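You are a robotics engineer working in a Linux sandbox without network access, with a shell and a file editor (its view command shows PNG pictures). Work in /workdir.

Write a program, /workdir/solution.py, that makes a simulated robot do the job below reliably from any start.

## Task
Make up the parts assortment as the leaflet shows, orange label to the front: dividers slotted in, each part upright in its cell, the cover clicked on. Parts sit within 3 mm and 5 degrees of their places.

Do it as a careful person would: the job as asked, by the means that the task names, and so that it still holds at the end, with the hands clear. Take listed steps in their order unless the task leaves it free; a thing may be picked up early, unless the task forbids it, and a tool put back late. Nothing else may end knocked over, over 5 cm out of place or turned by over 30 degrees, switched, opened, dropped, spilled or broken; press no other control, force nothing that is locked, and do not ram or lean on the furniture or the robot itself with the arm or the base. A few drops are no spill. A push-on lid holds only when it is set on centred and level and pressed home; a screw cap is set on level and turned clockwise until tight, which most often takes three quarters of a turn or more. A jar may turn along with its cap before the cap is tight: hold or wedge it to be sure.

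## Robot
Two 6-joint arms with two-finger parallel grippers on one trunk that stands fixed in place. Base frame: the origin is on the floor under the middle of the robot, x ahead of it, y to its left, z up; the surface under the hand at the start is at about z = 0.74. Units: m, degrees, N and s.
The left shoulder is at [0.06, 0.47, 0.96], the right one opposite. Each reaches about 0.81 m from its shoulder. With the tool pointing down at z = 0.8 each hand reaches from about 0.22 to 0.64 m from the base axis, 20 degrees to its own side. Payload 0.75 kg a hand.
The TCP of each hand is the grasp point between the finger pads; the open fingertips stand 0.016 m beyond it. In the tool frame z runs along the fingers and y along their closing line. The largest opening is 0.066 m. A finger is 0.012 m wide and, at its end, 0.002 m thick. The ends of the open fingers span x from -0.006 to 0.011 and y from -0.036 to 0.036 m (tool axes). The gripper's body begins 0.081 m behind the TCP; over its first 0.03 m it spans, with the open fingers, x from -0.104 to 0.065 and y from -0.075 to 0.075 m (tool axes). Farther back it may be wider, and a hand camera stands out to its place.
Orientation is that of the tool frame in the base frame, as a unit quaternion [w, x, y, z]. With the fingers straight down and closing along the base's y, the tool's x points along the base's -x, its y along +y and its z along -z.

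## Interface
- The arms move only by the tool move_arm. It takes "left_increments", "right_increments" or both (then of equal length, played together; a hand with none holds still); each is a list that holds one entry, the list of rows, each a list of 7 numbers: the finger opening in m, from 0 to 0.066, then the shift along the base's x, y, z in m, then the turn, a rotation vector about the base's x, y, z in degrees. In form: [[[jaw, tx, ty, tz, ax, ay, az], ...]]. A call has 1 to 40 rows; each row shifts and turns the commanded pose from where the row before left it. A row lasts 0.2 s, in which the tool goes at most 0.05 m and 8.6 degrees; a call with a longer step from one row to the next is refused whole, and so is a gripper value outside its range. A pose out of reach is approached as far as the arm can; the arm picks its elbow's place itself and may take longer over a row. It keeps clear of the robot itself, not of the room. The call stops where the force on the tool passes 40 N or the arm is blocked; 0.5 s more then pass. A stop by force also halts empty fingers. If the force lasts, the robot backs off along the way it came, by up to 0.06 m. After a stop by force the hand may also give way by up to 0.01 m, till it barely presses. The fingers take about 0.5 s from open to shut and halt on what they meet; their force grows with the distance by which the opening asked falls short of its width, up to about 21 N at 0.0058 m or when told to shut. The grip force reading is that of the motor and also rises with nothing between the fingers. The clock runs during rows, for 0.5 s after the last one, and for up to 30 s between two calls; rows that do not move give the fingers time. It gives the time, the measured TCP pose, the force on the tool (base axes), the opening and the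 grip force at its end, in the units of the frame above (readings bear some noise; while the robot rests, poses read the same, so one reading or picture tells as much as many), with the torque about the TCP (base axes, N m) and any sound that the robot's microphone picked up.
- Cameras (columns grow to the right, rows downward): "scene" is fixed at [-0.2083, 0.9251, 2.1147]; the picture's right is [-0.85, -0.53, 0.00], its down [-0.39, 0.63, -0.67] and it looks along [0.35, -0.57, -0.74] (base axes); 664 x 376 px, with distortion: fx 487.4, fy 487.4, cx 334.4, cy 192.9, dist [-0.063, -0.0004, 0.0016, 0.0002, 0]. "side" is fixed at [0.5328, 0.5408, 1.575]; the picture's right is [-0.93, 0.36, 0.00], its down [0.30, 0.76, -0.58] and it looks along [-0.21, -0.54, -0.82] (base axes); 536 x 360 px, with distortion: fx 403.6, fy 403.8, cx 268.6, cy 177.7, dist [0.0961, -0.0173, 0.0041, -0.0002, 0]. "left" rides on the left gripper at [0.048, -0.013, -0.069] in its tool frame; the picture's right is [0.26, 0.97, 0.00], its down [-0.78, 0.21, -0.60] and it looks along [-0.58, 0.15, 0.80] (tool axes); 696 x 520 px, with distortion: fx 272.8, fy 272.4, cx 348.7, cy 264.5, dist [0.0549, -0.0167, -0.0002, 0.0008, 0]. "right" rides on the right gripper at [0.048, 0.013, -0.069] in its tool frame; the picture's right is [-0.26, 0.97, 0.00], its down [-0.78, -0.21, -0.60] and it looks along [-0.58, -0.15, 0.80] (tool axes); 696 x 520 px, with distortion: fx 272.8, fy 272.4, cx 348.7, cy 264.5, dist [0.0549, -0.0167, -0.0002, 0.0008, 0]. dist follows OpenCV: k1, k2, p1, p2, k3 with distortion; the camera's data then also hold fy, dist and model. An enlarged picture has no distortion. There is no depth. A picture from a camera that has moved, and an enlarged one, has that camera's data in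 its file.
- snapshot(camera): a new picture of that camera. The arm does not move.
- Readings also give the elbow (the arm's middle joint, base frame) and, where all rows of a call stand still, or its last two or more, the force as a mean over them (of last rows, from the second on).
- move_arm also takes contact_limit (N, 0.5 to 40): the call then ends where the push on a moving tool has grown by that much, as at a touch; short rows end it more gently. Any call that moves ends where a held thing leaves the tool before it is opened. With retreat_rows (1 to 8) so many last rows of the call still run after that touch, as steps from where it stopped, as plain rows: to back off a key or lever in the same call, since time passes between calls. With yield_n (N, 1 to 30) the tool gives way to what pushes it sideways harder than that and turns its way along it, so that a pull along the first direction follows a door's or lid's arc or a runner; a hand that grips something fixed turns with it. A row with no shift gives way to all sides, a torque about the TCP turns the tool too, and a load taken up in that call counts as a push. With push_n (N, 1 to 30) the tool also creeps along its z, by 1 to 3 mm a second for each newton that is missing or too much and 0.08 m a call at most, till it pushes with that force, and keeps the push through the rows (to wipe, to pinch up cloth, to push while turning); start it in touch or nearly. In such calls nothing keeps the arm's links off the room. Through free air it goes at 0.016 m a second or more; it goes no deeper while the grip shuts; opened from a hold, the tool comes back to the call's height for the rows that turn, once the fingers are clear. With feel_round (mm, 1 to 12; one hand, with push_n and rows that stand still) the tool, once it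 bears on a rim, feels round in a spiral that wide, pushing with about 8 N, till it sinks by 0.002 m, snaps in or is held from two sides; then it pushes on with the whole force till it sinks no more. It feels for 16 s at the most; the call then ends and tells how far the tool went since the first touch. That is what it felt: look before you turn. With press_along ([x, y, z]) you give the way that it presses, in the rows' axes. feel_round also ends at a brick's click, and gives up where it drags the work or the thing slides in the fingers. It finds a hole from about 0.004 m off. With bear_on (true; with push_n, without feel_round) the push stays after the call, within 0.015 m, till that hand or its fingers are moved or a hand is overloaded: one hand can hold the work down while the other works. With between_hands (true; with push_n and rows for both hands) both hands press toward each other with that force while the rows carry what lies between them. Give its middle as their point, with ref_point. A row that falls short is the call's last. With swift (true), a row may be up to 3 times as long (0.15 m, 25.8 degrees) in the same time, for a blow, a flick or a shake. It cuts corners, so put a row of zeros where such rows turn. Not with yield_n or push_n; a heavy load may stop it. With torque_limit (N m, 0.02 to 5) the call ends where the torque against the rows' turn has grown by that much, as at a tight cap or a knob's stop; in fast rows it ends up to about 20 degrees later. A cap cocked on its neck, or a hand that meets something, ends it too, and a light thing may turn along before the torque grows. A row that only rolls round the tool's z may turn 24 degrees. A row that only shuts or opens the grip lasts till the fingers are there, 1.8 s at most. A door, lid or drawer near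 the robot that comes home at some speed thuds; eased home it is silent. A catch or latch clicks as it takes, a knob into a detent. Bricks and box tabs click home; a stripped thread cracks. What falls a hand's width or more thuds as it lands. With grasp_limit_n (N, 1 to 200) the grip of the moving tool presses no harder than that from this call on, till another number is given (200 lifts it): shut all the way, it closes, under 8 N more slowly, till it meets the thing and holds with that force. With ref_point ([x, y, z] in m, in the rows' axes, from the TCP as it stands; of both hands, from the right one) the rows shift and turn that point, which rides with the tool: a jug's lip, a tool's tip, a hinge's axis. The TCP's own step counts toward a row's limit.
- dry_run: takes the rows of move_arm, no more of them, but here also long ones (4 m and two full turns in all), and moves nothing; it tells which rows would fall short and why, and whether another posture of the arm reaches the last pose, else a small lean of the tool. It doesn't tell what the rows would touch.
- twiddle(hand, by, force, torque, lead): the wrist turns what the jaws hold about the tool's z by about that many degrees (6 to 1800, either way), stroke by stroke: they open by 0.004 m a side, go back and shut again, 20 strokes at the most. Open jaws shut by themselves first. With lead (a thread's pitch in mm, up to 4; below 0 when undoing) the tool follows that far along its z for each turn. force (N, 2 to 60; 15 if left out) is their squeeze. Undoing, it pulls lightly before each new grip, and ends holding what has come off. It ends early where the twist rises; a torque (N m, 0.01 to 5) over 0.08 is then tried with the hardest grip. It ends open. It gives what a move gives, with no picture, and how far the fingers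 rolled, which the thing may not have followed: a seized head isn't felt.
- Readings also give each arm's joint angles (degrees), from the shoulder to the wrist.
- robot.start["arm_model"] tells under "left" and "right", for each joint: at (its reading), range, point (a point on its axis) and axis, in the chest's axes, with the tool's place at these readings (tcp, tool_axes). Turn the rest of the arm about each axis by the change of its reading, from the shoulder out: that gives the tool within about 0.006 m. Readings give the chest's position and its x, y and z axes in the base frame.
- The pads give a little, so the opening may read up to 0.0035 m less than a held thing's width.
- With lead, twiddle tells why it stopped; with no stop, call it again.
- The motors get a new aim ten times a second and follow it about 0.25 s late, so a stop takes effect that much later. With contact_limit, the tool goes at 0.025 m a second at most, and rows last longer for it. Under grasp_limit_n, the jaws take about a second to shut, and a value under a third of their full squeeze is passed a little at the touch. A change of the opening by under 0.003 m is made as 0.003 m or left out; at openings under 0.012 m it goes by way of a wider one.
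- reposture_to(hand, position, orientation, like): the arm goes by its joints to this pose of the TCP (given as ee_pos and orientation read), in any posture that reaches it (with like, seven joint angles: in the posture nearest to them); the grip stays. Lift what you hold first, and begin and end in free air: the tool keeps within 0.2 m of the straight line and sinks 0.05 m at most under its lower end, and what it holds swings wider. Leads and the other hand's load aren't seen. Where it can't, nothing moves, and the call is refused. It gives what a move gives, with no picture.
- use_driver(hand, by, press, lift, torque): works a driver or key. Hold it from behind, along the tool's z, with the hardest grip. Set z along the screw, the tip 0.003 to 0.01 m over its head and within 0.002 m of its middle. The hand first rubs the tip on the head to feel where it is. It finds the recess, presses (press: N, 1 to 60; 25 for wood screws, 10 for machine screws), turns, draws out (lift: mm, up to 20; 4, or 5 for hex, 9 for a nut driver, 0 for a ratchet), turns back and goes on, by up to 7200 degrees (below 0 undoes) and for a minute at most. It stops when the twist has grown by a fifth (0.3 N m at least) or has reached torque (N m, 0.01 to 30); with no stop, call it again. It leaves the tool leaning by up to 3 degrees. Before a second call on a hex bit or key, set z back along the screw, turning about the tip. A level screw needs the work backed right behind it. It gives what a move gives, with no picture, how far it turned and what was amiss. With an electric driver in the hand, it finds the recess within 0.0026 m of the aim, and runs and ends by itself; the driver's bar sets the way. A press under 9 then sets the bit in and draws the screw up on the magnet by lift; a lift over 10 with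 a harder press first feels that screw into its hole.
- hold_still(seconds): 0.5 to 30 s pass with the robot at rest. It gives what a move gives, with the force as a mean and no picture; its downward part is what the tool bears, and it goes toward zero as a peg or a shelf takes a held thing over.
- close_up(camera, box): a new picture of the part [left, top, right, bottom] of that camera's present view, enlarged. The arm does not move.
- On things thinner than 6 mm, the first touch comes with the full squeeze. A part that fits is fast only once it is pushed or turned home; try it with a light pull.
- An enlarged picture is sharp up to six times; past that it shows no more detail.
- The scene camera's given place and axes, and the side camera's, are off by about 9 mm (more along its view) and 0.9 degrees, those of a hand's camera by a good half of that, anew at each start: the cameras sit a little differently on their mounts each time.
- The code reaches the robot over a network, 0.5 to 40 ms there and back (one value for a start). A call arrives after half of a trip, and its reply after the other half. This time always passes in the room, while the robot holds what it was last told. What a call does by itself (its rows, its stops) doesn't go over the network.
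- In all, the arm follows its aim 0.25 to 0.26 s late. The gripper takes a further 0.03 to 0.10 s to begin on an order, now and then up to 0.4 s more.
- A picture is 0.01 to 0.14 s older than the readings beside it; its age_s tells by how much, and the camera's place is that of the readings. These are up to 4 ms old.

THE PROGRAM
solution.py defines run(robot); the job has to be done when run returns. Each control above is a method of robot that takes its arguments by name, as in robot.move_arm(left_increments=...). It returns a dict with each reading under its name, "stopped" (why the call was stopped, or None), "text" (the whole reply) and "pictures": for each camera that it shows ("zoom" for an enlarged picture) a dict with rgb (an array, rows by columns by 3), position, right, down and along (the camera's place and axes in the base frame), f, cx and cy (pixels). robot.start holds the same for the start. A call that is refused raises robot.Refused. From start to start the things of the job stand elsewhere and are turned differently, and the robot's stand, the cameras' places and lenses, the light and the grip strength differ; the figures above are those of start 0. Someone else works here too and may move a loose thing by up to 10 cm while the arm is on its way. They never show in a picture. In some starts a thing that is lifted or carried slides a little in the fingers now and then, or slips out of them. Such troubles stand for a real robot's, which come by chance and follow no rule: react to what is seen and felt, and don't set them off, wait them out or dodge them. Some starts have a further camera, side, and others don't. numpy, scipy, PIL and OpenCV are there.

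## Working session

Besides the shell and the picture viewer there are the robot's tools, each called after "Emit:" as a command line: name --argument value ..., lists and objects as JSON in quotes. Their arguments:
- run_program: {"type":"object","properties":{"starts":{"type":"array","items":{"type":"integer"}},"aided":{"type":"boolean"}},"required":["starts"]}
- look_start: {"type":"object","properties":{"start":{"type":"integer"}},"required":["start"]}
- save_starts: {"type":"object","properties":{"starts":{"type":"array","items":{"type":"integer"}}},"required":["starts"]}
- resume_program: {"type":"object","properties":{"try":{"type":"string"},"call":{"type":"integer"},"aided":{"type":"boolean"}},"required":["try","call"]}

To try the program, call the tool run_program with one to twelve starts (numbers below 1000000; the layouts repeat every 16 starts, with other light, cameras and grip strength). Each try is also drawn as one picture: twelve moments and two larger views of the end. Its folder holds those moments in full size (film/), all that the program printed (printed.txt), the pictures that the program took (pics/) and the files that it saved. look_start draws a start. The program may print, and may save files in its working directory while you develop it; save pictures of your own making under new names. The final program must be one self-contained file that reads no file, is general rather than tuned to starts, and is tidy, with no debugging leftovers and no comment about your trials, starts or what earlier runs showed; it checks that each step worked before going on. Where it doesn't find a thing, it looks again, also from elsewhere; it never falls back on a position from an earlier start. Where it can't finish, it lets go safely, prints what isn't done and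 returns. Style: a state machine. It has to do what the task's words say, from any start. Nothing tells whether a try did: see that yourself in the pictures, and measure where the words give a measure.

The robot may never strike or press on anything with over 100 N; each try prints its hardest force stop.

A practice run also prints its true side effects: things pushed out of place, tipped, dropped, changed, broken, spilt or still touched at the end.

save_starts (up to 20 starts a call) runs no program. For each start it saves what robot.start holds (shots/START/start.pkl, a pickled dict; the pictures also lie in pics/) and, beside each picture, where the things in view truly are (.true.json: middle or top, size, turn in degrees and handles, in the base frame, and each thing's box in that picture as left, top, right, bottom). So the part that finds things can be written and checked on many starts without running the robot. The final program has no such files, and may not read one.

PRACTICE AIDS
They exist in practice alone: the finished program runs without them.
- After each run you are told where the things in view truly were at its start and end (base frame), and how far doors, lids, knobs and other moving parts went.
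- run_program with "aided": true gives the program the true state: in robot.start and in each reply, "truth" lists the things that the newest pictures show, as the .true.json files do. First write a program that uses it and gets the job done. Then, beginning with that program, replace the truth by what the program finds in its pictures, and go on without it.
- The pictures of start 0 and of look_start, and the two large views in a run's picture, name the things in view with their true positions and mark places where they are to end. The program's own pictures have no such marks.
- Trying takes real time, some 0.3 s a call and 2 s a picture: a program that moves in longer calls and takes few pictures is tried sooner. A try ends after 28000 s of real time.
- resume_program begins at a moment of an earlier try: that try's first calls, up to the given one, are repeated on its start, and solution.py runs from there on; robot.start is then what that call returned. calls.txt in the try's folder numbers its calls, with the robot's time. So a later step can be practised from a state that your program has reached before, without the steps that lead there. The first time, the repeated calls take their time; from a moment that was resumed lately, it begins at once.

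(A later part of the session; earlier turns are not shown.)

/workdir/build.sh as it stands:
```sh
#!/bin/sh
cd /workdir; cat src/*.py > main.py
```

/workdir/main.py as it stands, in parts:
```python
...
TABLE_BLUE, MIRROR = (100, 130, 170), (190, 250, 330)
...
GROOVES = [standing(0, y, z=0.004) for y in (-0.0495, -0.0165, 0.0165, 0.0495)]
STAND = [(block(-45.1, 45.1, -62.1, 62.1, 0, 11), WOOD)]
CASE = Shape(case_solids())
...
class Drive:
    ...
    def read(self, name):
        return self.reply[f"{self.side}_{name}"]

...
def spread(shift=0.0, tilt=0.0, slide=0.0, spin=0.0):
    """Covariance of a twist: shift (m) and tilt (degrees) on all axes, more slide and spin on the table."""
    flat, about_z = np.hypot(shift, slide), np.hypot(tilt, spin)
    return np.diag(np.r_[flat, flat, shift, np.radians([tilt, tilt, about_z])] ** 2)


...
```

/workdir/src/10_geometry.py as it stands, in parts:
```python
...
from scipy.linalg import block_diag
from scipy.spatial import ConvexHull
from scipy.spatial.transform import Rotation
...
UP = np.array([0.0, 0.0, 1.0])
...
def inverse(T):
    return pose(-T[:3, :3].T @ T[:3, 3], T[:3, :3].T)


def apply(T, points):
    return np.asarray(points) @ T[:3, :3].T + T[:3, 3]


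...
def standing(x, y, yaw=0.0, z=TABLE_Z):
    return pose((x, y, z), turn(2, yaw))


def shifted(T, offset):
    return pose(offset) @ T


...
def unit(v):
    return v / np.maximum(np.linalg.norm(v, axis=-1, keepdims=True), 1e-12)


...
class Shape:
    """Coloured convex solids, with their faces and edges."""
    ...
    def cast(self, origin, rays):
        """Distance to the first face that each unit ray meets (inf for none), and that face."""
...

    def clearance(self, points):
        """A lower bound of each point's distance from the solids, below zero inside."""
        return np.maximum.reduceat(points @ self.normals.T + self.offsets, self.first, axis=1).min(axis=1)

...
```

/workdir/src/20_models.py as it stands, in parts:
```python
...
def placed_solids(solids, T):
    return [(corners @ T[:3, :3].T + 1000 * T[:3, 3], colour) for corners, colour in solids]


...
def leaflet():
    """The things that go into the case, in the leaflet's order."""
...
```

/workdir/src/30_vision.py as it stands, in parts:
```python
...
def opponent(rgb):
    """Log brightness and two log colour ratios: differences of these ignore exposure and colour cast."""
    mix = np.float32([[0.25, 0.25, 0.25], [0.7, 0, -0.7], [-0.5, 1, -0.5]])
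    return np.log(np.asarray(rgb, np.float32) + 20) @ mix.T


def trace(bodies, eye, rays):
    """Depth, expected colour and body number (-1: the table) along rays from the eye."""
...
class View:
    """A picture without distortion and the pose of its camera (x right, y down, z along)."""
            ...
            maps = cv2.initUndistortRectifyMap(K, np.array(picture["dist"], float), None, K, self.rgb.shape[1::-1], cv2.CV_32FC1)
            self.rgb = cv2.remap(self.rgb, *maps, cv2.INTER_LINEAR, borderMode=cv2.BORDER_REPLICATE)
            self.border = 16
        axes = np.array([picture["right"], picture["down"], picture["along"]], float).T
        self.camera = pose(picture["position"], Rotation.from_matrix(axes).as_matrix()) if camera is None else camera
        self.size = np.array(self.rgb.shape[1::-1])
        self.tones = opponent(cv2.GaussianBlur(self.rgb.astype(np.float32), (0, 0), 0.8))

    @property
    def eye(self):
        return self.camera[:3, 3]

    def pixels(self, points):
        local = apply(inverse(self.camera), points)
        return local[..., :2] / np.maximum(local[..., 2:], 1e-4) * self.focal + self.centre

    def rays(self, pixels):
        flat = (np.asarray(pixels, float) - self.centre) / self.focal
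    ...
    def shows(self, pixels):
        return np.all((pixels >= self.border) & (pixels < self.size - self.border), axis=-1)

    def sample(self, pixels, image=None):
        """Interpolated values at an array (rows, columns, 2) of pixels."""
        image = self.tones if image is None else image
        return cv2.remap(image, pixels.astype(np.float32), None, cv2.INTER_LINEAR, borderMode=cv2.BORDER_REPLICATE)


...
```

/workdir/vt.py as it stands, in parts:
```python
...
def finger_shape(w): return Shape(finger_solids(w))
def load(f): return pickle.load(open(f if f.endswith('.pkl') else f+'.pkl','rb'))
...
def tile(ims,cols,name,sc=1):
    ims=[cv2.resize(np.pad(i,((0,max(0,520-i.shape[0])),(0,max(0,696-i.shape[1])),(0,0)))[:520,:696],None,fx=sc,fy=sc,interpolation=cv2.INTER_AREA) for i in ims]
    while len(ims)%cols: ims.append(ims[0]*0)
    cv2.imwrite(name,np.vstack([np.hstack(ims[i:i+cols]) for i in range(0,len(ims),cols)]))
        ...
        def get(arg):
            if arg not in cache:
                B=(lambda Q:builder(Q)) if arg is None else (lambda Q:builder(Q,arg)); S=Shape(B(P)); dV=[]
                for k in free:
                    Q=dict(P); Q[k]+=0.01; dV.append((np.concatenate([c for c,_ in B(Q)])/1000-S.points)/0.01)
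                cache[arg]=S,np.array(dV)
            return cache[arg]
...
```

Emit:
run_program --starts '[2,4,5,6,7,9,12,13]' --aided true

```text
start 2: the program ran to its end; ended at 92 s after 57 calls; force stops 0; side effects: none; picture: runs/016_start2/film.png
truly, at the start (base frame, m): grey assortment case middle [0.361, -0.029, 0.752], turned 115.0 degrees; long white divider middle [0.269, -0.294, 0.754], turned -95.0 degrees; long white divider middle [0.302, -0.297, 0.754], turned -95.0 degrees; short orange divider middle [0.335, -0.299, 0.754], turned -95.0 degrees; short orange divider middle [0.367, -0.302, 0.754], turned -95.0 degrees; silver capacitor middle [0.48, 0.301, 0.763], turned 156.0 degrees; red wire spool middle [0.572, -0.032, 0.758], turned 74.0 degrees; yellow transformer middle [0.267, 0.154, 0.759], turned -143.0 degrees; green pilot lamp middle [0.625, 0.244, 0.761], turned -10.0 degrees; copper choke middle [0.457, 0.147, 0.758], turned -130.0 degrees; pink capacitor middle [0.503, 0.229, 0.761], turned 27.0 degrees; gold heat sink middle [0.359, 0.156, 0.757], turned -141.0 degrees; cream rheostat middle [0.256, 0.297, 0.763], turned -168.0 degrees; fluted black knob middle [0.642, 0.346, 0.757], turned 173.0 degrees; clear cover middle [0.489, -0.305, 0.775], turned -85.0 degrees; divider stand middle [0.318, -0.298, 0.745], turned -95.0 degrees
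truly, at the end (base frame, m): grey assortment case middle [0.361, -0.029, 0.752], turned 115.0 degrees; long white divider middle [0.269, -0.294, 0.754], turned -95.0 degrees; long white divider middle [0.302, -0.297, 0.754], turned -95.0 degrees; short orange divider middle [0.335, -0.299, 0.754], turned -95.0 degrees; short orange divider middle [0.367, -0.302, 0.754], turned -95.0 degrees; silver capacitor middle [0.48, 0.301, 0.763], turned 156.0 degrees; red wire spool middle [0.572, -0.032, 0.758], turned 74.0 degrees; yellow transformer middle [0.267, 0.154, 0.759], turned -143.0 degrees; green pilot lamp middle [0.625, 0.244, 0.761], turned -10.0 degrees; copper choke middle [0.457, 0.147, 0.758], turned -130.0 degrees; pink capacitor middle [0.503, 0.229, 0.761], turned 27.0 degrees; gold heat sink middle [0.359, 0.156, 0.757], turned -141.0 degrees; cream rheostat middle [0.256, 0.297, 0.763], turned -168.0 degrees; fluted black knob middle [0.642, 0.346, 0.757], turned 173.0 degrees; clear cover middle [0.489, -0.305, 0.775], turned -85.0 degrees; divider stand middle [0.318, -0.298, 0.745], turned -95.0 degrees

start 4: the program ran to its end; ended at 89 s after 51 calls; force stops 0; side effects: none; picture: runs/016_start4/film.png
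truly, at the start (base frame, m): grey assortment case middle [0.561, -0.028, 0.752], turned -95.0 degrees; long white divider middle [0.329, -0.282, 0.754], turned -105.0 degrees; long white divider middle [0.361, -0.291, 0.754], turned -105.0 degrees; short orange divider middle [0.392, -0.3, 0.754], turned -105.0 degrees; short orange divider middle [0.424, -0.308, 0.754], turned -105.0 degrees; silver capacitor middle [0.341, 0.046, 0.763], turned 165.0 degrees; red wire spool middle [0.423, -0.055, 0.758], turned -176.0 degrees; yellow transformer middle [0.455, 0.188, 0.759], turned 171.0 degrees; green pilot lamp middle [0.376, 0.381, 0.761], turned 96.0 degrees; copper choke middle [0.305, -0.145, 0.758], turned 133.0 degrees; pink capacitor middle [0.517, 0.128, 0.761], turned -72.0 degrees; gold heat sink middle [0.378, 0.272, 0.757], turned -98.0 degrees; cream rheostat middle [0.492, 0.297, 0.763], turned 97.0 degrees; fluted black knob middle [0.374, 0.135, 0.757], turned -171.0 degrees; clear cover middle [0.546, -0.336, 0.775], turned -90.0 degrees; divider stand middle [0.376, -0.295, 0.745], turned -105.0 degrees
truly, at the end (base frame, m): grey assortment case middle [0.561, -0.028, 0.752], turned -95.0 degrees; long white divider middle [0.329, -0.282, 0.754], turned -105.0 degrees; long white divider middle [0.361, -0.291, 0.754], turned -105.0 degrees; short orange divider middle [0.392, -0.3, 0.754], turned -105.0 degrees; short orange divider middle [0.424, -0.308, 0.754], turned -105.0 degrees; silver capacitor middle [0.341, 0.046, 0.763], turned 165.0 degrees; red wire spool middle [0.423, -0.055, 0.758], turned -176.0 degrees; yellow transformer middle [0.455, 0.188, 0.759], turned 171.0 degrees; green pilot lamp middle [0.376, 0.381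, 0.761], turned 96.0 degrees; copper choke middle [0.305, -0.145, 0.758], turned 133.0 degrees; pink capacitor middle [0.517, 0.128, 0.761], turned -72.0 degrees; gold heat sink middle [0.378, 0.272, 0.757], turned -98.0 degrees; cream rheostat middle [0.492, 0.297, 0.763], turned 97.0 degrees; fluted black knob middle [0.374, 0.135, 0.757], turned -171.0 degrees; clear cover middle [0.546, -0.336, 0.775], turned -90.0 degrees; divider stand middle [0.376, -0.295, 0.745], turned -105.0 degrees

start 5: the program ran to its end; ended at 95 s after 55 calls; force stops 0; side effects: none; picture: runs/016_start5/film.png
truly, at the start (base frame, m): grey assortment case middle [0.508, 0.025, 0.752], turned -95.0 degrees; long white divider middle [0.284, -0.168, 0.754], turned -97.0 degrees; long white divider middle [0.317, -0.172, 0.754], turned -97.0 degrees; short orange divider middle [0.35, -0.176, 0.754], turned -97.0 degrees; short orange divider middle [0.382, -0.18, 0.754], turned -97.0 degrees; silver capacitor middle [0.319, 0.053, 0.763], turned -175.0 degrees; red wire spool middle [0.295, 0.284, 0.758], turned -126.0 degrees; yellow transformer middle [0.334, 0.166, 0.759], turned 21.0 degrees; green pilot lamp middle [0.387, 0.429, 0.761], turned 176.0 degrees; copper choke middle [0.326, 0.366, 0.758], turned 58.0 degrees; pink capacitor middle [0.375, 0.071, 0.761], turned 74.0 degrees; gold heat sink middle [0.61, 0.379, 0.757], turned 67.0 degrees; cream rheostat middle [0.716, 0.27, 0.763], turned 128.0 degrees; fluted black knob middle [0.624, 0.168, 0.757], turned 150.0 degrees; clear cover middle [0.552, -0.26, 0.775], turned -107.0 degrees; divider stand middle [0.333, -0.174, 0.745], turned -97.0 degrees
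truly, at the end (base frame, m): grey assortment case middle [0.508, 0.025, 0.752], turned -95.0 degrees; long white divider middle [0.284, -0.168, 0.754], turned -97.0 degrees; long white divider middle [0.317, -0.172, 0.754], turned -97.0 degrees; short orange divider middle [0.35, -0.176, 0.754], turned -97.0 degrees; short orange divider middle [0.382, -0.18, 0.754], turned -97.0 degrees; silver capacitor middle [0.319, 0.053, 0.763], turned -175.0 degrees; red wire spool middle [0.295, 0.284, 0.758], turned -126.0 degrees; yellow transformer middle [0.334, 0.166, 0.759], turned 21.0 degrees; green pilot lamp middle [0.387, 0.429, 0.761], turned 176.0 degrees; copper choke middle [0.326, 0.366, 0.758], turned 58.0 degrees; pink capacitor middle [0.375, 0.071, 0.761], turned 74.0 degrees; gold heat sink middle [0.61, 0.379, 0.757], turned 67.0 degrees; cream rheostat middle [0.716, 0.27, 0.763], turned 128.0 degrees; fluted black knob middle [0.624, 0.168, 0.757], turned 150.0 degrees; clear cover middle [0.552, -0.26, 0.775], turned -107.0 degrees; divider stand middle [0.333, -0.174, 0.745], turned -97.0 degrees

start 6: the program ran to its end; ended at 91 s after 55 calls; force stops 0; side effects: none; picture: runs/016_start6/film.png
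truly, at the start (base frame, m): grey assortment case middle [0.403, -0.131, 0.752], turned 62.0 degrees; long white divider middle [0.316, -0.371, 0.754], turned -83.0 degrees; long white divider middle [0.348, -0.367, 0.754], turned -83.0 degrees; short orange divider middle [0.381, -0.362, 0.754], turned -83.0 degrees; short orange divider middle [0.414, -0.358, 0.754], turned -83.0 degrees; silver capacitor middle [0.564, 0.003, 0.763], turned 92.0 degrees; red wire spool middle [0.592, -0.189, 0.758], turned -115.0 degrees; yellow transformer middle [0.569, -0.079, 0.759], turned -98.0 degrees; green pilot lamp middle [0.31, 0.255, 0.761], turned -24.0 degrees; copper choke middle [0.491, 0.304, 0.758], turned 120.0 degrees; pink capacitor middle [0.328, 0.184, 0.761], turned -167.0 degrees; gold heat sink middle [0.727, 0.202, 0.757], turned 114.0 degrees; cream rheostat middle [0.3, 0.033, 0.763], turned 134.0 degrees; fluted black knob middle [0.57, 0.153, 0.757], turned 97.0 degrees; clear cover middle [0.547, -0.358, 0.775], turned -92.0 degrees; divider stand middle [0.365, -0.365, 0.745], turned -83.0 degrees
truly, at the end (base frame, m): grey assortment case middle [0.403, -0.131, 0.752], turned 62.0 degrees; long white divider middle [0.316, -0.371, 0.754], turned -83.0 degrees; long white divider middle [0.348, -0.367, 0.754], turned -83.0 degrees; short orange divider middle [0.381, -0.362, 0.754], turned -83.0 degrees; short orange divider middle [0.414, -0.358, 0.754], turned -83.0 degrees; silver capacitor middle [0.564, 0.003, 0.763], turned 92.0 degrees; red wire spool middle [0.592, -0.189, 0.758], turned -115.0 degrees; yellow transformer middle [0.569, -0.079, 0.759], turned -98.0 degrees; green pilot lamp middle [0.31, 0.255, 0.761], turned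 -24.0 degrees; copper choke middle [0.491, 0.304, 0.758], turned 120.0 degrees; pink capacitor middle [0.328, 0.184, 0.761], turned -167.0 degrees; gold heat sink middle [0.727, 0.202, 0.757], turned 114.0 degrees; cream rheostat middle [0.3, 0.033, 0.763], turned 134.0 degrees; fluted black knob middle [0.57, 0.153, 0.757], turned 97.0 degrees; clear cover middle [0.547, -0.358, 0.775], turned -92.0 degrees; divider stand middle [0.365, -0.365, 0.745], turned -83.0 degrees

start 7: the program ran to its end; ended at 92 s after 53 calls; force stops 0; side effects: none; picture: runs/016_start7/film.png
truly, at the start (base frame, m): grey assortment case middle [0.545, 0.047, 0.752], turned -90.0 degrees; long white divider middle [0.391, -0.224, 0.754], turned -86.0 degrees; long white divider middle [0.423, -0.222, 0.754], turned -86.0 degrees; short orange divider middle [0.456, -0.219, 0.754], turned -86.0 degrees; short orange divider middle [0.489, -0.217, 0.754], turned -86.0 degrees; silver capacitor middle [0.745, 0.364, 0.763], turned -167.0 degrees; red wire spool middle [0.533, 0.354, 0.758], turned 142.0 degrees; yellow transformer middle [0.568, 0.195, 0.759], turned 143.0 degrees; green pilot lamp middle [0.505, 0.286, 0.761], turned 154.0 degrees; copper choke middle [0.393, -0.084, 0.758], turned -32.0 degrees; pink capacitor middle [0.348, 0.077, 0.761], turned -39.0 degrees; gold heat sink middle [0.399, 0.364, 0.757], turned 89.0 degrees; cream rheostat middle [0.386, 0.236, 0.763], turned 43.0 degrees; fluted black knob middle [0.648, 0.393, 0.757], turned -162.0 degrees; clear cover middle [0.639, -0.249, 0.775], turned -156.0 degrees; divider stand middle [0.44, -0.22, 0.745], turned -86.0 degrees
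truly, at the end (base frame, m): grey assortment case middle [0.545, 0.047, 0.752], turned -90.0 degrees; long white divider middle [0.391, -0.224, 0.754], turned -86.0 degrees; long white divider middle [0.423, -0.222, 0.754], turned -86.0 degrees; short orange divider middle [0.456, -0.219, 0.754], turned -86.0 degrees; short orange divider middle [0.489, -0.217, 0.754], turned -86.0 degrees; silver capacitor middle [0.745, 0.364, 0.763], turned -167.0 degrees; red wire spool middle [0.533, 0.354, 0.758], turned 142.0 degrees; yellow transformer middle [0.568, 0.195, 0.759], turned 143.0 degrees; green pilot lamp middle [0.505, 0.286, 0.761], turned 154.0 degrees; copper choke middle [0.393, -0.084, 0.758], turned -32.0 degrees; pink capacitor middle [0.348, 0.077, 0.761], turned -39.0 degrees; gold heat sink middle [0.399, 0.364, 0.757], turned 89.0 degrees; cream rheostat middle [0.386, 0.236, 0.763], turned 43.0 degrees; fluted black knob middle [0.648, 0.393, 0.757], turned -162.0 degrees; clear cover middle [0.639, -0.249, 0.775], turned -156.0 degrees; divider stand middle [0.44, -0.22, 0.745], turned -86.0 degrees

start 9: the program ran to its end; ended at 92 s after 53 calls; force stops 0; side effects: none; picture: runs/016_start9/film.png
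truly, at the start (base frame, m): grey assortment case middle [0.536, -0.085, 0.752], turned 104.0 degrees; long white divider middle [0.323, -0.349, 0.754], turned -63.0 degrees; long white divider middle [0.353, -0.334, 0.754], turned -63.0 degrees; short orange divider middle [0.382, -0.319, 0.754], turned -63.0 degrees; short orange divider middle [0.412, -0.304, 0.754], turned -63.0 degrees; silver capacitor middle [0.398, 0.136, 0.763], turned -128.0 degrees; red wire spool middle [0.331, 0.163, 0.758], turned -117.0 degrees; yellow transformer middle [0.541, 0.393, 0.759], turned 138.0 degrees; green pilot lamp middle [0.59, 0.236, 0.761], turned -65.0 degrees; copper choke middle [0.594, 0.168, 0.758], turned 55.0 degrees; pink capacitor middle [0.54, 0.07, 0.761], turned 9.0 degrees; gold heat sink middle [0.305, 0.093, 0.757], turned 100.0 degrees; cream rheostat middle [0.468, 0.347, 0.763], turned -23.0 degrees; fluted black knob middle [0.423, 0.226, 0.757], turned 36.0 degrees; clear cover middle [0.562, -0.33, 0.775], turned -89.0 degrees; divider stand middle [0.368, -0.326, 0.745], turned -63.0 degrees
truly, at the end (base frame, m): grey assortment case middle [0.536, -0.085, 0.752], turned 104.0 degrees; long white divider middle [0.323, -0.349, 0.754], turned -63.0 degrees; long white divider middle [0.353, -0.334, 0.754], turned -63.0 degrees; short orange divider middle [0.382, -0.319, 0.754], turned -63.0 degrees; short orange divider middle [0.412, -0.304, 0.754], turned -63.0 degrees; silver capacitor middle [0.398, 0.136, 0.763], turned -128.0 degrees; red wire spool middle [0.331, 0.163, 0.758], turned -117.0 degrees; yellow transformer middle [0.541, 0.393, 0.759], turned 138.0 degrees; green pilot lamp middle [0.59, 0.236, 0.761], turned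 -65.0 degrees; copper choke middle [0.594, 0.168, 0.758], turned 55.0 degrees; pink capacitor middle [0.54, 0.07, 0.761], turned 9.0 degrees; gold heat sink middle [0.305, 0.093, 0.757], turned 100.0 degrees; cream rheostat middle [0.468, 0.347, 0.763], turned -23.0 degrees; fluted black knob middle [0.423, 0.226, 0.757], turned 36.0 degrees; clear cover middle [0.562, -0.33, 0.775], turned -89.0 degrees; divider stand middle [0.368, -0.326, 0.745], turned -63.0 degrees

start 12: the program ran to its end; ended at 90 s after 53 calls; force stops 0; side effects: none; picture: runs/016_start12/film.png
truly, at the start (base frame, m): grey assortment case middle [0.5, -0.097, 0.752], turned -169.0 degrees; long white divider middle [0.297, -0.305, 0.754], turned -102.0 degrees; long white divider middle [0.329, -0.312, 0.754], turned -102.0 degrees; short orange divider middle [0.362, -0.319, 0.754], turned -102.0 degrees; short orange divider middle [0.394, -0.326, 0.754], turned -102.0 degrees; silver capacitor middle [0.433, 0.092, 0.763], turned -116.0 degrees; red wire spool middle [0.55, 0.05, 0.758], turned -56.0 degrees; yellow transformer middle [0.337, 0.018, 0.759], turned -128.0 degrees; green pilot lamp middle [0.425, 0.159, 0.761], turned 154.0 degrees; copper choke middle [0.301, 0.329, 0.758], turned -123.0 degrees; pink capacitor middle [0.505, 0.152, 0.761], turned -124.0 degrees; gold heat sink middle [0.612, 0.221, 0.757], turned -96.0 degrees; cream rheostat middle [0.656, 0.325, 0.763], turned 134.0 degrees; fluted black knob middle [0.431, 0.283, 0.757], turned 55.0 degrees; clear cover middle [0.576, -0.308, 0.775], turned -88.0 degrees; divider stand middle [0.345, -0.316, 0.745], turned -102.0 degrees
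truly, at the end (base frame, m): grey assortment case middle [0.5, -0.097, 0.752], turned -169.0 degrees; long white divider middle [0.297, -0.305, 0.754], turned -102.0 degrees; long white divider middle [0.329, -0.312, 0.754], turned -102.0 degrees; short orange divider middle [0.362, -0.319, 0.754], turned -102.0 degrees; short orange divider middle [0.394, -0.326, 0.754], turned -102.0 degrees; silver capacitor middle [0.433, 0.092, 0.763], turned -116.0 degrees; red wire spool middle [0.55, 0.05, 0.758], turned -56.0 degrees; yellow transformer middle [0.337, 0.018, 0.759], turned -128.0 degrees; green pilot lamp middle [0.425, 0.159, 0.761], turned 154.0 degrees; copper choke middle [0.301, 0.329, 0.758], turned -123.0 degrees; pink capacitor middle [0.505, 0.152, 0.761], turned -124.0 degrees; gold heat sink middle [0.612, 0.221, 0.757], turned -96.0 degrees; cream rheostat middle [0.656, 0.325, 0.763], turned 134.0 degrees; fluted black knob middle [0.431, 0.283, 0.757], turned 55.0 degrees; clear cover middle [0.576, -0.308, 0.775], turned -88.0 degrees; divider stand middle [0.345, -0.316, 0.745], turned -102.0 degrees

start 13: the program ran to its end; ended at 95 s after 57 calls; force stops 0; side effects: none; picture: runs/016_start13/film.png
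truly, at the start (base frame, m): grey assortment case middle [0.43, -0.055, 0.752], turned -136.0 degrees; long white divider middle [0.309, -0.276, 0.754], turned -102.0 degrees; long white divider middle [0.341, -0.283, 0.754], turned -102.0 degrees; short orange divider middle [0.373, -0.289, 0.754], turned -102.0 degrees; short orange divider middle [0.406, -0.296, 0.754], turned -102.0 degrees; silver capacitor middle [0.401, 0.336, 0.763], turned 60.0 degrees; red wire spool middle [0.533, 0.118, 0.758], turned 69.0 degrees; yellow transformer middle [0.614, 0.0, 0.759], turned -157.0 degrees; green pilot lamp middle [0.403, 0.201, 0.761], turned 46.0 degrees; copper choke middle [0.351, 0.265, 0.758], turned -80.0 degrees; pink capacitor middle [0.543, 0.219, 0.761], turned 164.0 degrees; gold heat sink middle [0.421, 0.108, 0.757], turned 122.0 degrees; cream rheostat middle [0.503, 0.294, 0.763], turned -52.0 degrees; fluted black knob middle [0.612, 0.125, 0.757], turned 161.0 degrees; clear cover middle [0.543, -0.35, 0.775], turned -1.0 degrees; divider stand middle [0.357, -0.286, 0.745], turned -102.0 degrees
truly, at the end (base frame, m): grey assortment case middle [0.43, -0.055, 0.752], turned -136.0 degrees; long white divider middle [0.309, -0.276, 0.754], turned -102.0 degrees; long white divider middle [0.341, -0.283, 0.754], turned -102.0 degrees; short orange divider middle [0.373, -0.289, 0.754], turned -102.0 degrees; short orange divider middle [0.406, -0.296, 0.754], turned -102.0 degrees; silver capacitor middle [0.401, 0.336, 0.763], turned 60.0 degrees; red wire spool middle [0.533, 0.118, 0.758], turned 69.0 degrees; yellow transformer middle [0.614, 0.0, 0.759], turned -157.0 degrees; green pilot lamp middle [0.403, 0.201, 0.761],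 turned 46.0 degrees; copper choke middle [0.351, 0.265, 0.758], turned -80.0 degrees; pink capacitor middle [0.543, 0.219, 0.761], turned 164.0 degrees; gold heat sink middle [0.421, 0.108, 0.757], turned 122.0 degrees; cream rheostat middle [0.503, 0.294, 0.763], turned -52.0 degrees; fluted black knob middle [0.612, 0.125, 0.757], turned 161.0 degrees; clear cover middle [0.543, -0.35, 0.775], turned -1.0 degrees; divider stand middle [0.357, -0.286, 0.745], turned -102.0 degrees
```

```bash
cd /workdir
for s in 2 4 5 6 7 9 12 13; do grep -E "^(left|right|fingers|STOP)" runs/016_start$s/log.txt | awk '{printf "%s ", ($1=="fingers")?$2:substr($5,1,4)}'; echo; done; python3 - <<'E'
from vt import *
tile([load(f'runs/016_start{s}/{h}{k}.pkl')['rgb'][:,:,::-1].copy() for s in (6,9) for h in ('left','right') for k in range(3)],3,'my/p1.png',0.7)
E
```

```text
True 0.87 0.88 0.87 0.78 0.89 0.82 True 0.92 0.92 0.89 0.87 0.91 0.89 
True 0.92 0.76 0.87 0.84 True 0.92 0.88 0.85 0.88 0.90 
True 0.92 0.88 0.87 0.91 0.92 0.89 True 0.87 0.88 0.81 0.87 0.84 
True 0.90 0.82 0.85 0.89 0.86 True 0.92 0.91 0.82 0.94 0.92 0.85 
True 0.86 0.84 0.82 0.87 0.86 0.86 True 0.93 0.87 0.84 0.88 
True 0.92 0.84 0.88 0.85 True 0.91 0.90 0.92 0.87 0.90 0.90 
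True 0.86 0.81 0.82 0.79 True 0.86 0.86 0.88 0.86 0.85 0.86 
True 0.89 0.83 0.90 0.83 0.91 0.90 True 0.92 0.86 0.77 0.90 0.92 0.84 
```

View /workdir/my/p1.png

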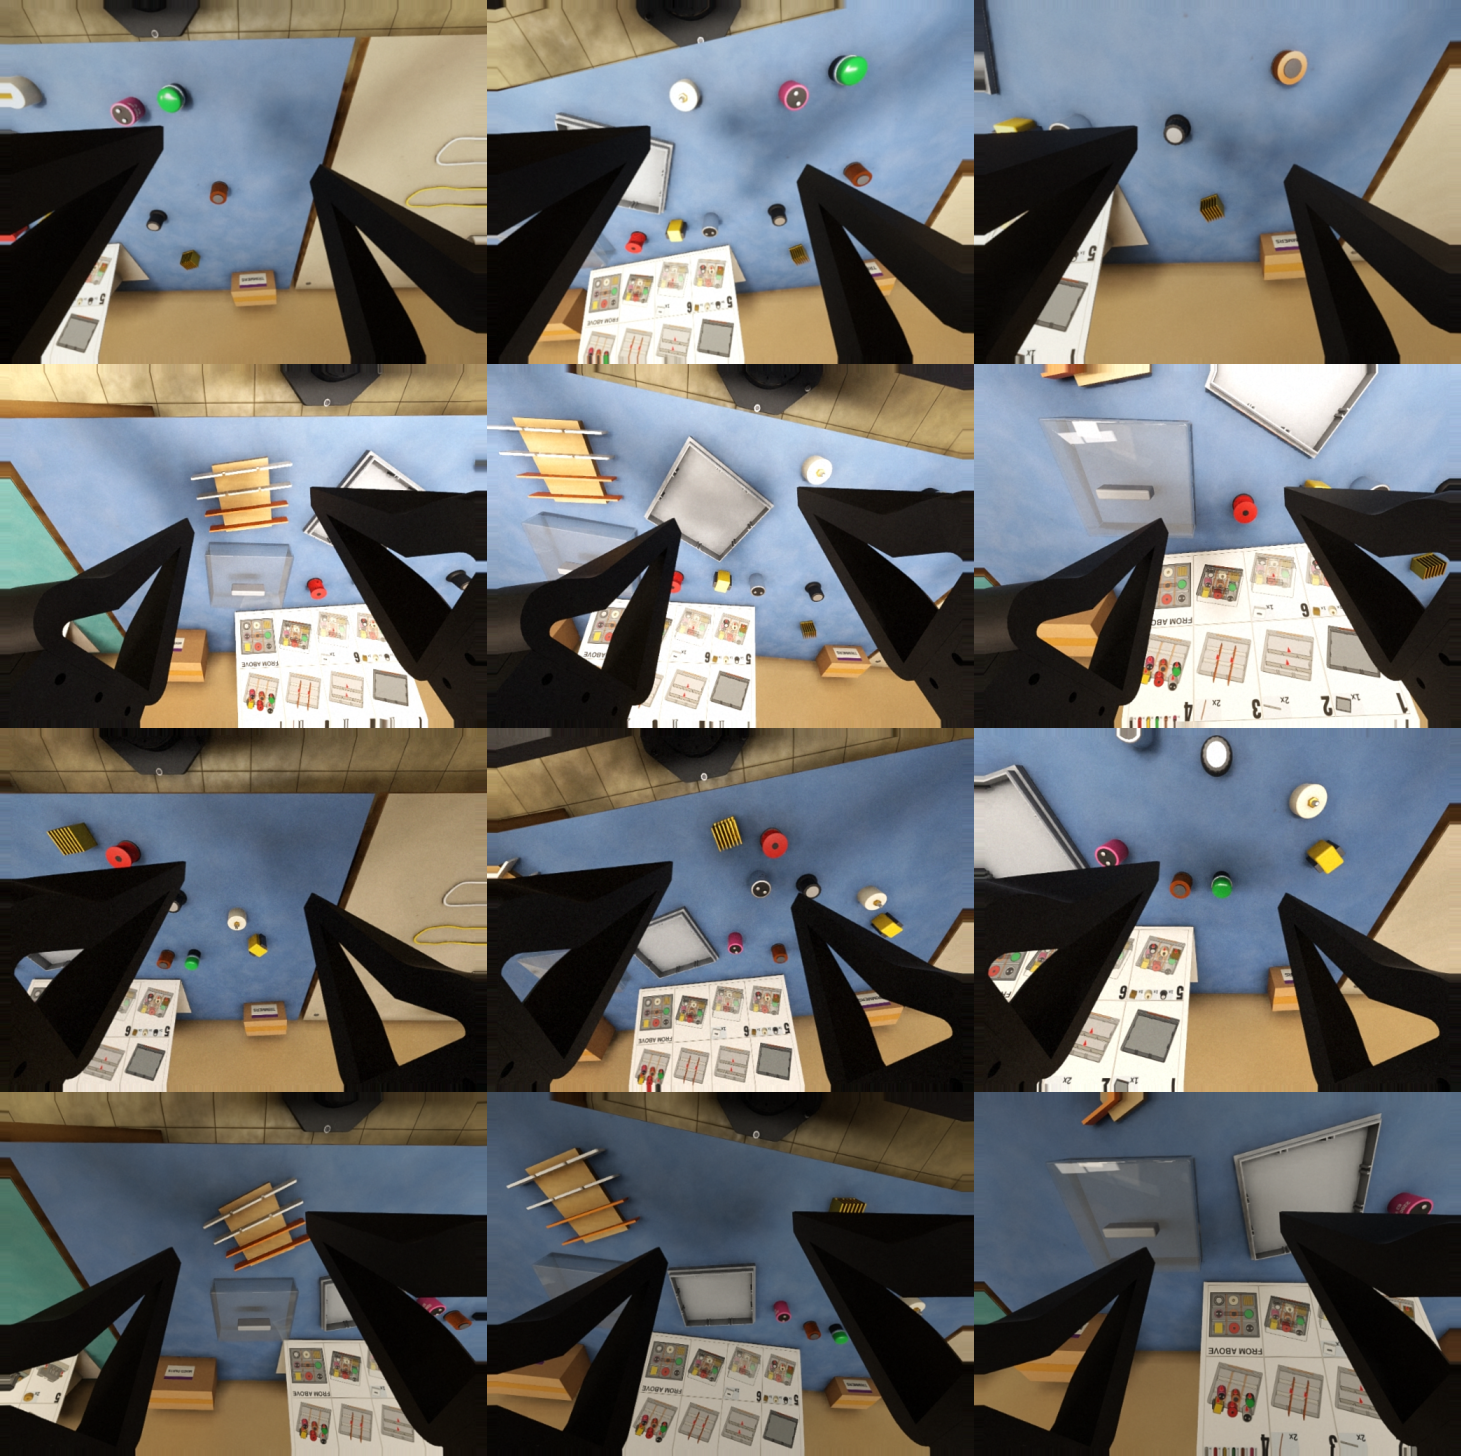

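```bash
cd /workdir; python3 - <<'E'
s=open('src/10_geometry.py').read()
s=s.replace('''    def clearance(self, points):''','''    def from_above(self, xy):
        """The uppermost points over these places, with their colours; NaN where there is none."""
        eye = self.middle + 20 * UP
        rays = unit(np.c_[xy, np.full(len(xy), self.high[2])] - eye)
        depth, face = self.cast(eye, rays)
        return eye + np.where(np.isfinite(depth), depth, np.nan)[:, None] * rays, self.colours[self.solid[face]]

    def grid(self, step, margin=0.0):
        axes = [np.linspace(a - margin, b + margin, 2 * int((b - a + 2 * margin) / step / 2) + 3)[1::2]
                for a, b in zip(self.low[:2], self.high[:2])]
        return np.array(list(itertools.product(*axes)))

    @functools.cached_property
    def cloud(self):
        """Points on the edges and upper faces, for collision tests."""
        start, end = self.points[self.edges].transpose(1, 0, 2)
        counts = (np.linalg.norm(end - start, axis=1) / 0.003).astype(int) + 2
        top = self.from_above(self.grid(0.002))[0]
        points = np.concatenate([np.linspace(*line) for line in zip(start, end, counts)] + [top[np.isfinite(top[:, 0])]])
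        return points[np.unique(np.rint(points / 0.003), axis=0, return_index=True)[1]]

    def clearance(self, points):''')
open('src/10_geometry.py','w').write(s)
s=open('src/30_vision.py').read()
s=s.replace('''    @property
    def eye(self):''','''    @functools.cached_property
    def tints(self):
        """The tones as they would be if the table had its usual colour."""
        tones = self.tones[::4, ::4].reshape(-1, 3)
        table = tones[(tones[:, 1] < -0.12) & (tones[:, 0] > 3)]
        return self.tones - (np.median(table, axis=0) - opponent(TABLE_BLUE) if len(table) > 200 else 0)

    @property
    def eye(self):''')
open('src/30_vision.py','w').write(s)
E
cat > src/35_search.py <<'E'


def likeness(seen, wanted):
    """How well tones match, from 0 to 1. Brightness counts little, as shadows and glare change it."""
    miss, vivid = seen - wanted, np.linalg.norm(wanted[..., 1:], axis=-1)
    return np.exp(-0.5 * (miss[..., 0] / 0.5) ** 2 - 0.5 * np.sum(miss[..., 1:] ** 2, axis=-1) / (0.16 + 0.25 * vivid) ** 2)


def blueness(tones):
    """How much tones look like the table's, in light or in shadow."""
    return np.clip(-tones[..., 1] / 0.15 - 0.3, 0, 1) * np.clip(2 - np.abs(tones[..., 2]) / 0.15, 0, 1)


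def colour_match(view, shape, T, others=()):
    """The share of the shape's visible surface that has the expected colour, and the share that is visible."""
    corners = view.pixels(apply(T, shape.points))
    pixels = np.stack(np.meshgrid(*np.linspace(corners.min(axis=0), corners.max(axis=0), 40).T), axis=-1)
    rays = view.rays(pixels.reshape(-1, 2))
    whole = np.isfinite(shape.cast(apply(inverse(T), view.eye), rays @ T[:3, :3])[0])
    _, colour, owner = trace([(shape, T), *others], view.eye, rays)
    seen = (owner == 0) & view.shows(pixels).ravel()
    if not seen.any():
        return 0.0, 0.0
    match = likeness(view.sample(pixels, view.tints).reshape(-1, 3)[seen], opponent(colour[seen]))
    return match.mean(), seen.sum() / whole.sum()


def suggestions(view, shape, attitudes, area, most=3):
    """Where in the area (x0, x1, y0, y1) the shape's colours are seen, as (score, pose), best first.

    The attitudes are the poses to try, each resting over the origin.
    """
    step = float(np.clip(shape.radius / 9, 0.003, 0.008))
    xy = np.stack(np.meshgrid(np.arange(*area[:2], step), np.arange(*area[2:], step)), axis=-1).reshape(-1, 2)
    places = np.c_[xy, np.zeros(len(xy))]
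    found = []
    for attitude in attitudes:
        inner, colours, outer = shape.pattern(attitude[:3, :3])
        inner, outer = inner + attitude[:3, 3], outer + attitude[:3, 3]
        middle = view.pixels(places + inner[np.argmin(np.linalg.norm(inner - inner.mean(axis=0), axis=1))])
        near = np.flatnonzero(view.shows(middle))
        near = near[blueness(view.tints[tuple(middle[near, ::-1].astype(int).T)]) < 0.7][:30000]
        if not len(near):
            continue
        pixels = view.pixels(places[near, None] + np.r_[inner, outer])
        tones, open_ = view.sample(pixels, view.tints), view.shows(pixels) & (view.sample(pixels, view.hidden) == 0)
        match = np.c_[likeness(tones[:, :len(inner)], opponent(colours)), blueness(tones[:, len(inner):])]
        match = np.where(open_, match, 0.25)
        scores = match[:, :len(inner)].mean(axis=1) * (0.4 + 0.6 * match[:, len(inner):].mean(axis=1))
        found += [(scores[k], shifted(attitude, places[near[k]])) for k in np.argsort(-scores)[:150]]
    best = []
    for score, T in sorted(found, key=lambda pair: -pair[0]):
        if len(best) < most and all(np.linalg.norm(apply(T, shape.middle) - apply(B, shape.middle)) > 0.03 for _, B in best):
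            best.append((score, T))
    return best
E
python3 - <<'E'
s=open('/workdir/src/10_geometry.py').read()
a=s.index('    def from_above'); b=s.index('    def clearance')
s=s[:a]+'''    def from_above(self, rotation, count, margin=0.0):
        """Points of a grid on the turned shape as seen from above, their colours, and which of them are on it."""
        corners = self.points @ rotation.T
        low, high = corners.min(axis=0) - margin, corners.max(axis=0) + margin
        step = np.sqrt(np.prod((high - low)[:2]) / count)
        axes = [np.linspace(a, b, 2 * int((b - a) / step) + 3)[1::2] for a, b in zip(low[:2], high[:2])]
        grid, eye = np.array(list(itertools.product(*axes, [high[2] - margin]))), (low + high) / 2 + 10 * UP
        rays = unit(grid - eye)
        depth, face = self.cast(eye @ rotation, rays @ rotation)
        hit = np.isfinite(depth)
        grid[hit] = eye + depth[hit, None] * rays[hit]
        return grid, self.colours[self.solid[face]], hit

    @functools.cached_property
    def cloud(self):
        """Points on the edges and upper faces, for collision tests."""
        start, end = self.points[self.edges].transpose(1, 0, 2)
        counts = (np.linalg.norm(end - start, axis=1) / 0.003).astype(int) + 2
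        top, _, hit = self.from_above(np.eye(3), np.prod((self.high - self.low)[:2]) / 0.005 ** 2)
        points = np.concatenate([np.linspace(*line) for line in zip(start, end, counts)] + [top[hit]])
        return points[np.unique(np.rint(points / 0.003), axis=0, return_index=True)[1]]

'''+s[b:]
open('/workdir/src/10_geometry.py','w').write(s)
s=open('/workdir/src/35_search.py').read()
s=s.replace("        inner, colours, outer = shape.pattern(attitude[:3, :3])\n","        inner, colours, outer = pattern(shape, attitude[:3, :3])\n")
s=s.replace('''def suggestions(''','''def pattern(shape, rotation):
    """Points on the turned shape with their colours, and points just beside it."""
    points, colours, hit = shape.from_above(rotation, 900, margin=0.012)
    gap = cdist(points[~hit, :2], points[hit, :2]).min(axis=1)
    inner, outer = np.flatnonzero(hit), np.flatnonzero(~hit)[(gap > 0.005) & (gap < 0.014)]
    inner, outer = (np.random.default_rng(0).permutation(index)[:count] for index, count in ((inner, 70), (outer, 30)))
    return points[inner], colours[inner], points[outer]


def suggestions(''')
open('/workdir/src/35_search.py','w').write(s)
s=open('/workdir/src/30_vision.py').read()
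s=s.replace('''    @property
    def eye(self):''','''    @functools.cached_property
    def hidden(self):
        """A mask of what the fingers hide."""
        mask, (shape, tool) = np.zeros(self.size[::-1], np.uint8), self.fingers
        for corners in apply(tool, shape.points).reshape(2, -1, 3):
            cv2.fillConvexPoly(mask, cv2.convexHull(np.clip(self.pixels(corners), -3e4, 3e4).astype(np.int32)), 255)
        return cv2.dilate(mask, np.ones((7, 7)))

    @property
    def eye(self):''')
open('/workdir/src/30_vision.py','w').write(s)
E
sed -i 's/^from scipy.spatial import ConvexHull$/from scipy.spatial import ConvexHull\nfrom scipy.spatial.distance import cdist/' src/10_geometry.py; sh build.sh
cat >> vt.py <<'E'
def lv(f):
    d=load(f); v=View(d); v.fingers=(finger_shape(d.get('width',0.066)),d['tool']); v.d=d; return v
E
cat > t15.py <<'E'
from vt import *
TH={t.name:t for t in leaflet()}
LS=leaflet()
full=Shape(STAND+[x for t,G in zip(LS[:4],GROOVES) for x in placed_solids(t.solids,G)])
S={n:(t.shape,t.period) for n,t in TH.items() if t.kind!='divider'}; S['case']=(CASE,180); S['stand']=(full,360)
key=lambda n:[k for k in S if k.split()[0] in n.split() and k.split()[-1] in n.split()]
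if __name__=='__main__':
  res={n:[] for n in S}; t0=time.time()
  for s in (2,4,5,6,7,9,12,13):
    vs=[lv(f'runs/016_start{s}/{h}{k}') for h in ('left','right') for k in range(3)]
    tr={key(n)[0]:T for n,T in vs[0].d['all'] if key(n)}
    for n,(sh,per) in S.items():
        att=[standing(0,0,a) for a in np.arange(0,per,30 if sh.radius<0.04 else 15)] if per else [standing(0,0)]
        c=[x for v in vs for x in suggestions(v,sh,att,(0.22,0.8,-0.52,0.56))]
        d=np.array([np.linalg.norm((T-tr[n])[:2,3]) for _,T in c]); sc=np.array([x for x,_ in c]); ok=d<(0.015 if sh.radius<0.04 else 0.03)
        res[n].append('%.2f/%.2f'%(sc[ok].max(initial=0),sc[~ok].max(initial=0)))
  for n in res: print(n.ljust(20),*res[n])
  print(time.time()-t0)
E
python3 t15.py
```

```text
yellow transformer   0.32/0.42 0.27/0.29 0.72/0.24 0.20/0.44 0.75/0.42 0.76/0.46 0.24/0.36 0.43/0.33
red spool            0.38/0.54 0.62/0.31 0.64/0.25 0.69/0.53 0.71/0.40 0.68/0.36 0.49/0.53 0.69/0.51
silver capacitor     0.72/0.49 0.71/0.50 0.73/0.49 0.69/0.47 0.63/0.56 0.77/0.51 0.70/0.48 0.76/0.50
pink capacitor       0.61/0.68 0.59/0.66 0.61/0.70 0.56/0.71 0.58/0.64 0.43/0.73 0.55/0.73 0.65/0.71
copper choke         0.46/0.33 0.63/0.30 0.71/0.35 0.41/0.30 0.57/0.36 0.57/0.37 0.46/0.31 0.62/0.32
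green lamp           0.74/0.39 0.66/0.20 0.69/0.21 0.66/0.20 0.67/0.21 0.76/0.26 0.64/0.20 0.64/0.21
gold heat sink       0.59/0.39 0.46/0.31 0.22/0.57 0.31/0.48 0.57/0.59 0.59/0.60 0.39/0.44 0.43/0.54
cream rheostat       0.50/0.57 0.66/0.57 0.65/0.64 0.00/0.56 0.70/0.56 0.73/0.56 0.52/0.59 0.68/0.56
black knob           0.58/0.42 0.54/0.46 0.64/0.47 0.61/0.41 0.59/0.36 0.45/0.51 0.47/0.48 0.66/0.48
cover                0.76/0.75 0.74/0.73 0.70/0.75 0.70/0.68 0.81/0.71 0.77/0.70 0.65/0.74 0.78/0.71
case                 0.72/0.62 0.70/0.58 0.71/0.64 0.61/0.58 0.73/0.60 0.74/0.62 0.66/0.56 0.79/0.64
stand                0.60/0.51 0.58/0.49 0.62/0.50 0.54/0.42 0.53/0.47 0.65/0.52 0.57/0.42 0.63/0.52
369.66529965400696
```

```bash
cd /workdir; cat > t16.py <<'E'
from t15 import *
import collections
acc=collections.defaultdict(list); FS=collections.defaultdict(list)
for f in sorted(glob.glob('runs/016_start*/*_*.pkl')+glob.glob('runs/015_start*/*_[03].pkl')):
    b=f.split('/')[-1][:-4].split('_'); n=[k for k in S if b[0] in k.split() and (b[1] in k.split() or ' ' not in k)][0]; v=lv(f); sh=S[n][0]
    fit=Fit([v],sh,v.d['T'],spread(0.0015,0.3,0.004,1.5),[v.fingers]); FS[n].append(round(float(fit.score),2))
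    if fit.score<0.55: continue
    T=fit.T; corners=v.pixels(apply(T,sh.points)); px=np.stack(np.meshgrid(*np.linspace(corners.min(0),corners.max(0),80).T),-1)
    rays=v.rays(px.reshape(-1,2)); d,face=sh.cast(apply(inverse(T),v.eye),rays@T[:3,:3]); ok=np.isfinite(d)&v.shows(px).ravel()&(v.sample(px,v.hidden).ravel()==0)
    t=v.sample(px,v.tints).reshape(-1,3); col=sh.colours[sh.solid[face]]; up=sh.normals[face,2]>0.7
    for c in np.unique(col[ok],axis=0):
        for u in (0,1):
            m=ok&(col==c).all(1)&(up==u)
            if m.sum()>0.03*ok.sum(): acc[n,tuple(c.astype(int).tolist()),u].append(np.median(t[m],0))
inv=np.linalg.inv(np.float32([[0.25,0.25,0.25],[0.7,0,-0.7],[-0.5,1,-0.5]]))
for k in sorted(acc):
    a=np.array(acc[k]); m=np.median(a,0); print(k[0].ljust(18),str(k[1]).ljust(16),'top ' if k[2] else 'side',len(a),(np.exp(inv@m)-20).round().astype(int),m.round(2),a.std(0).round(2))
for n in FS: print(n,sorted(FS[n]))
E
python3 t16.py
```

```text
Traceback (most recent call last):
  File "/workdir/t16.py", line 5, in <module>
    b=f.split('/')[-1][:-4].split('_'); n=[k for k in S if b[0] in k.split() and (b[1] in k.split() or ' ' not in k)][0]; v=lv(f); sh=S[n][0]
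                                          ~~~~~~~~~~~~~~~~~~~~~~~~~~~~~~~~~~~~~~~~~~~~~~~~~~~~~~~~~~~~~~~~~~~~~~~~~~~^^^
IndexError: list index out of range
```

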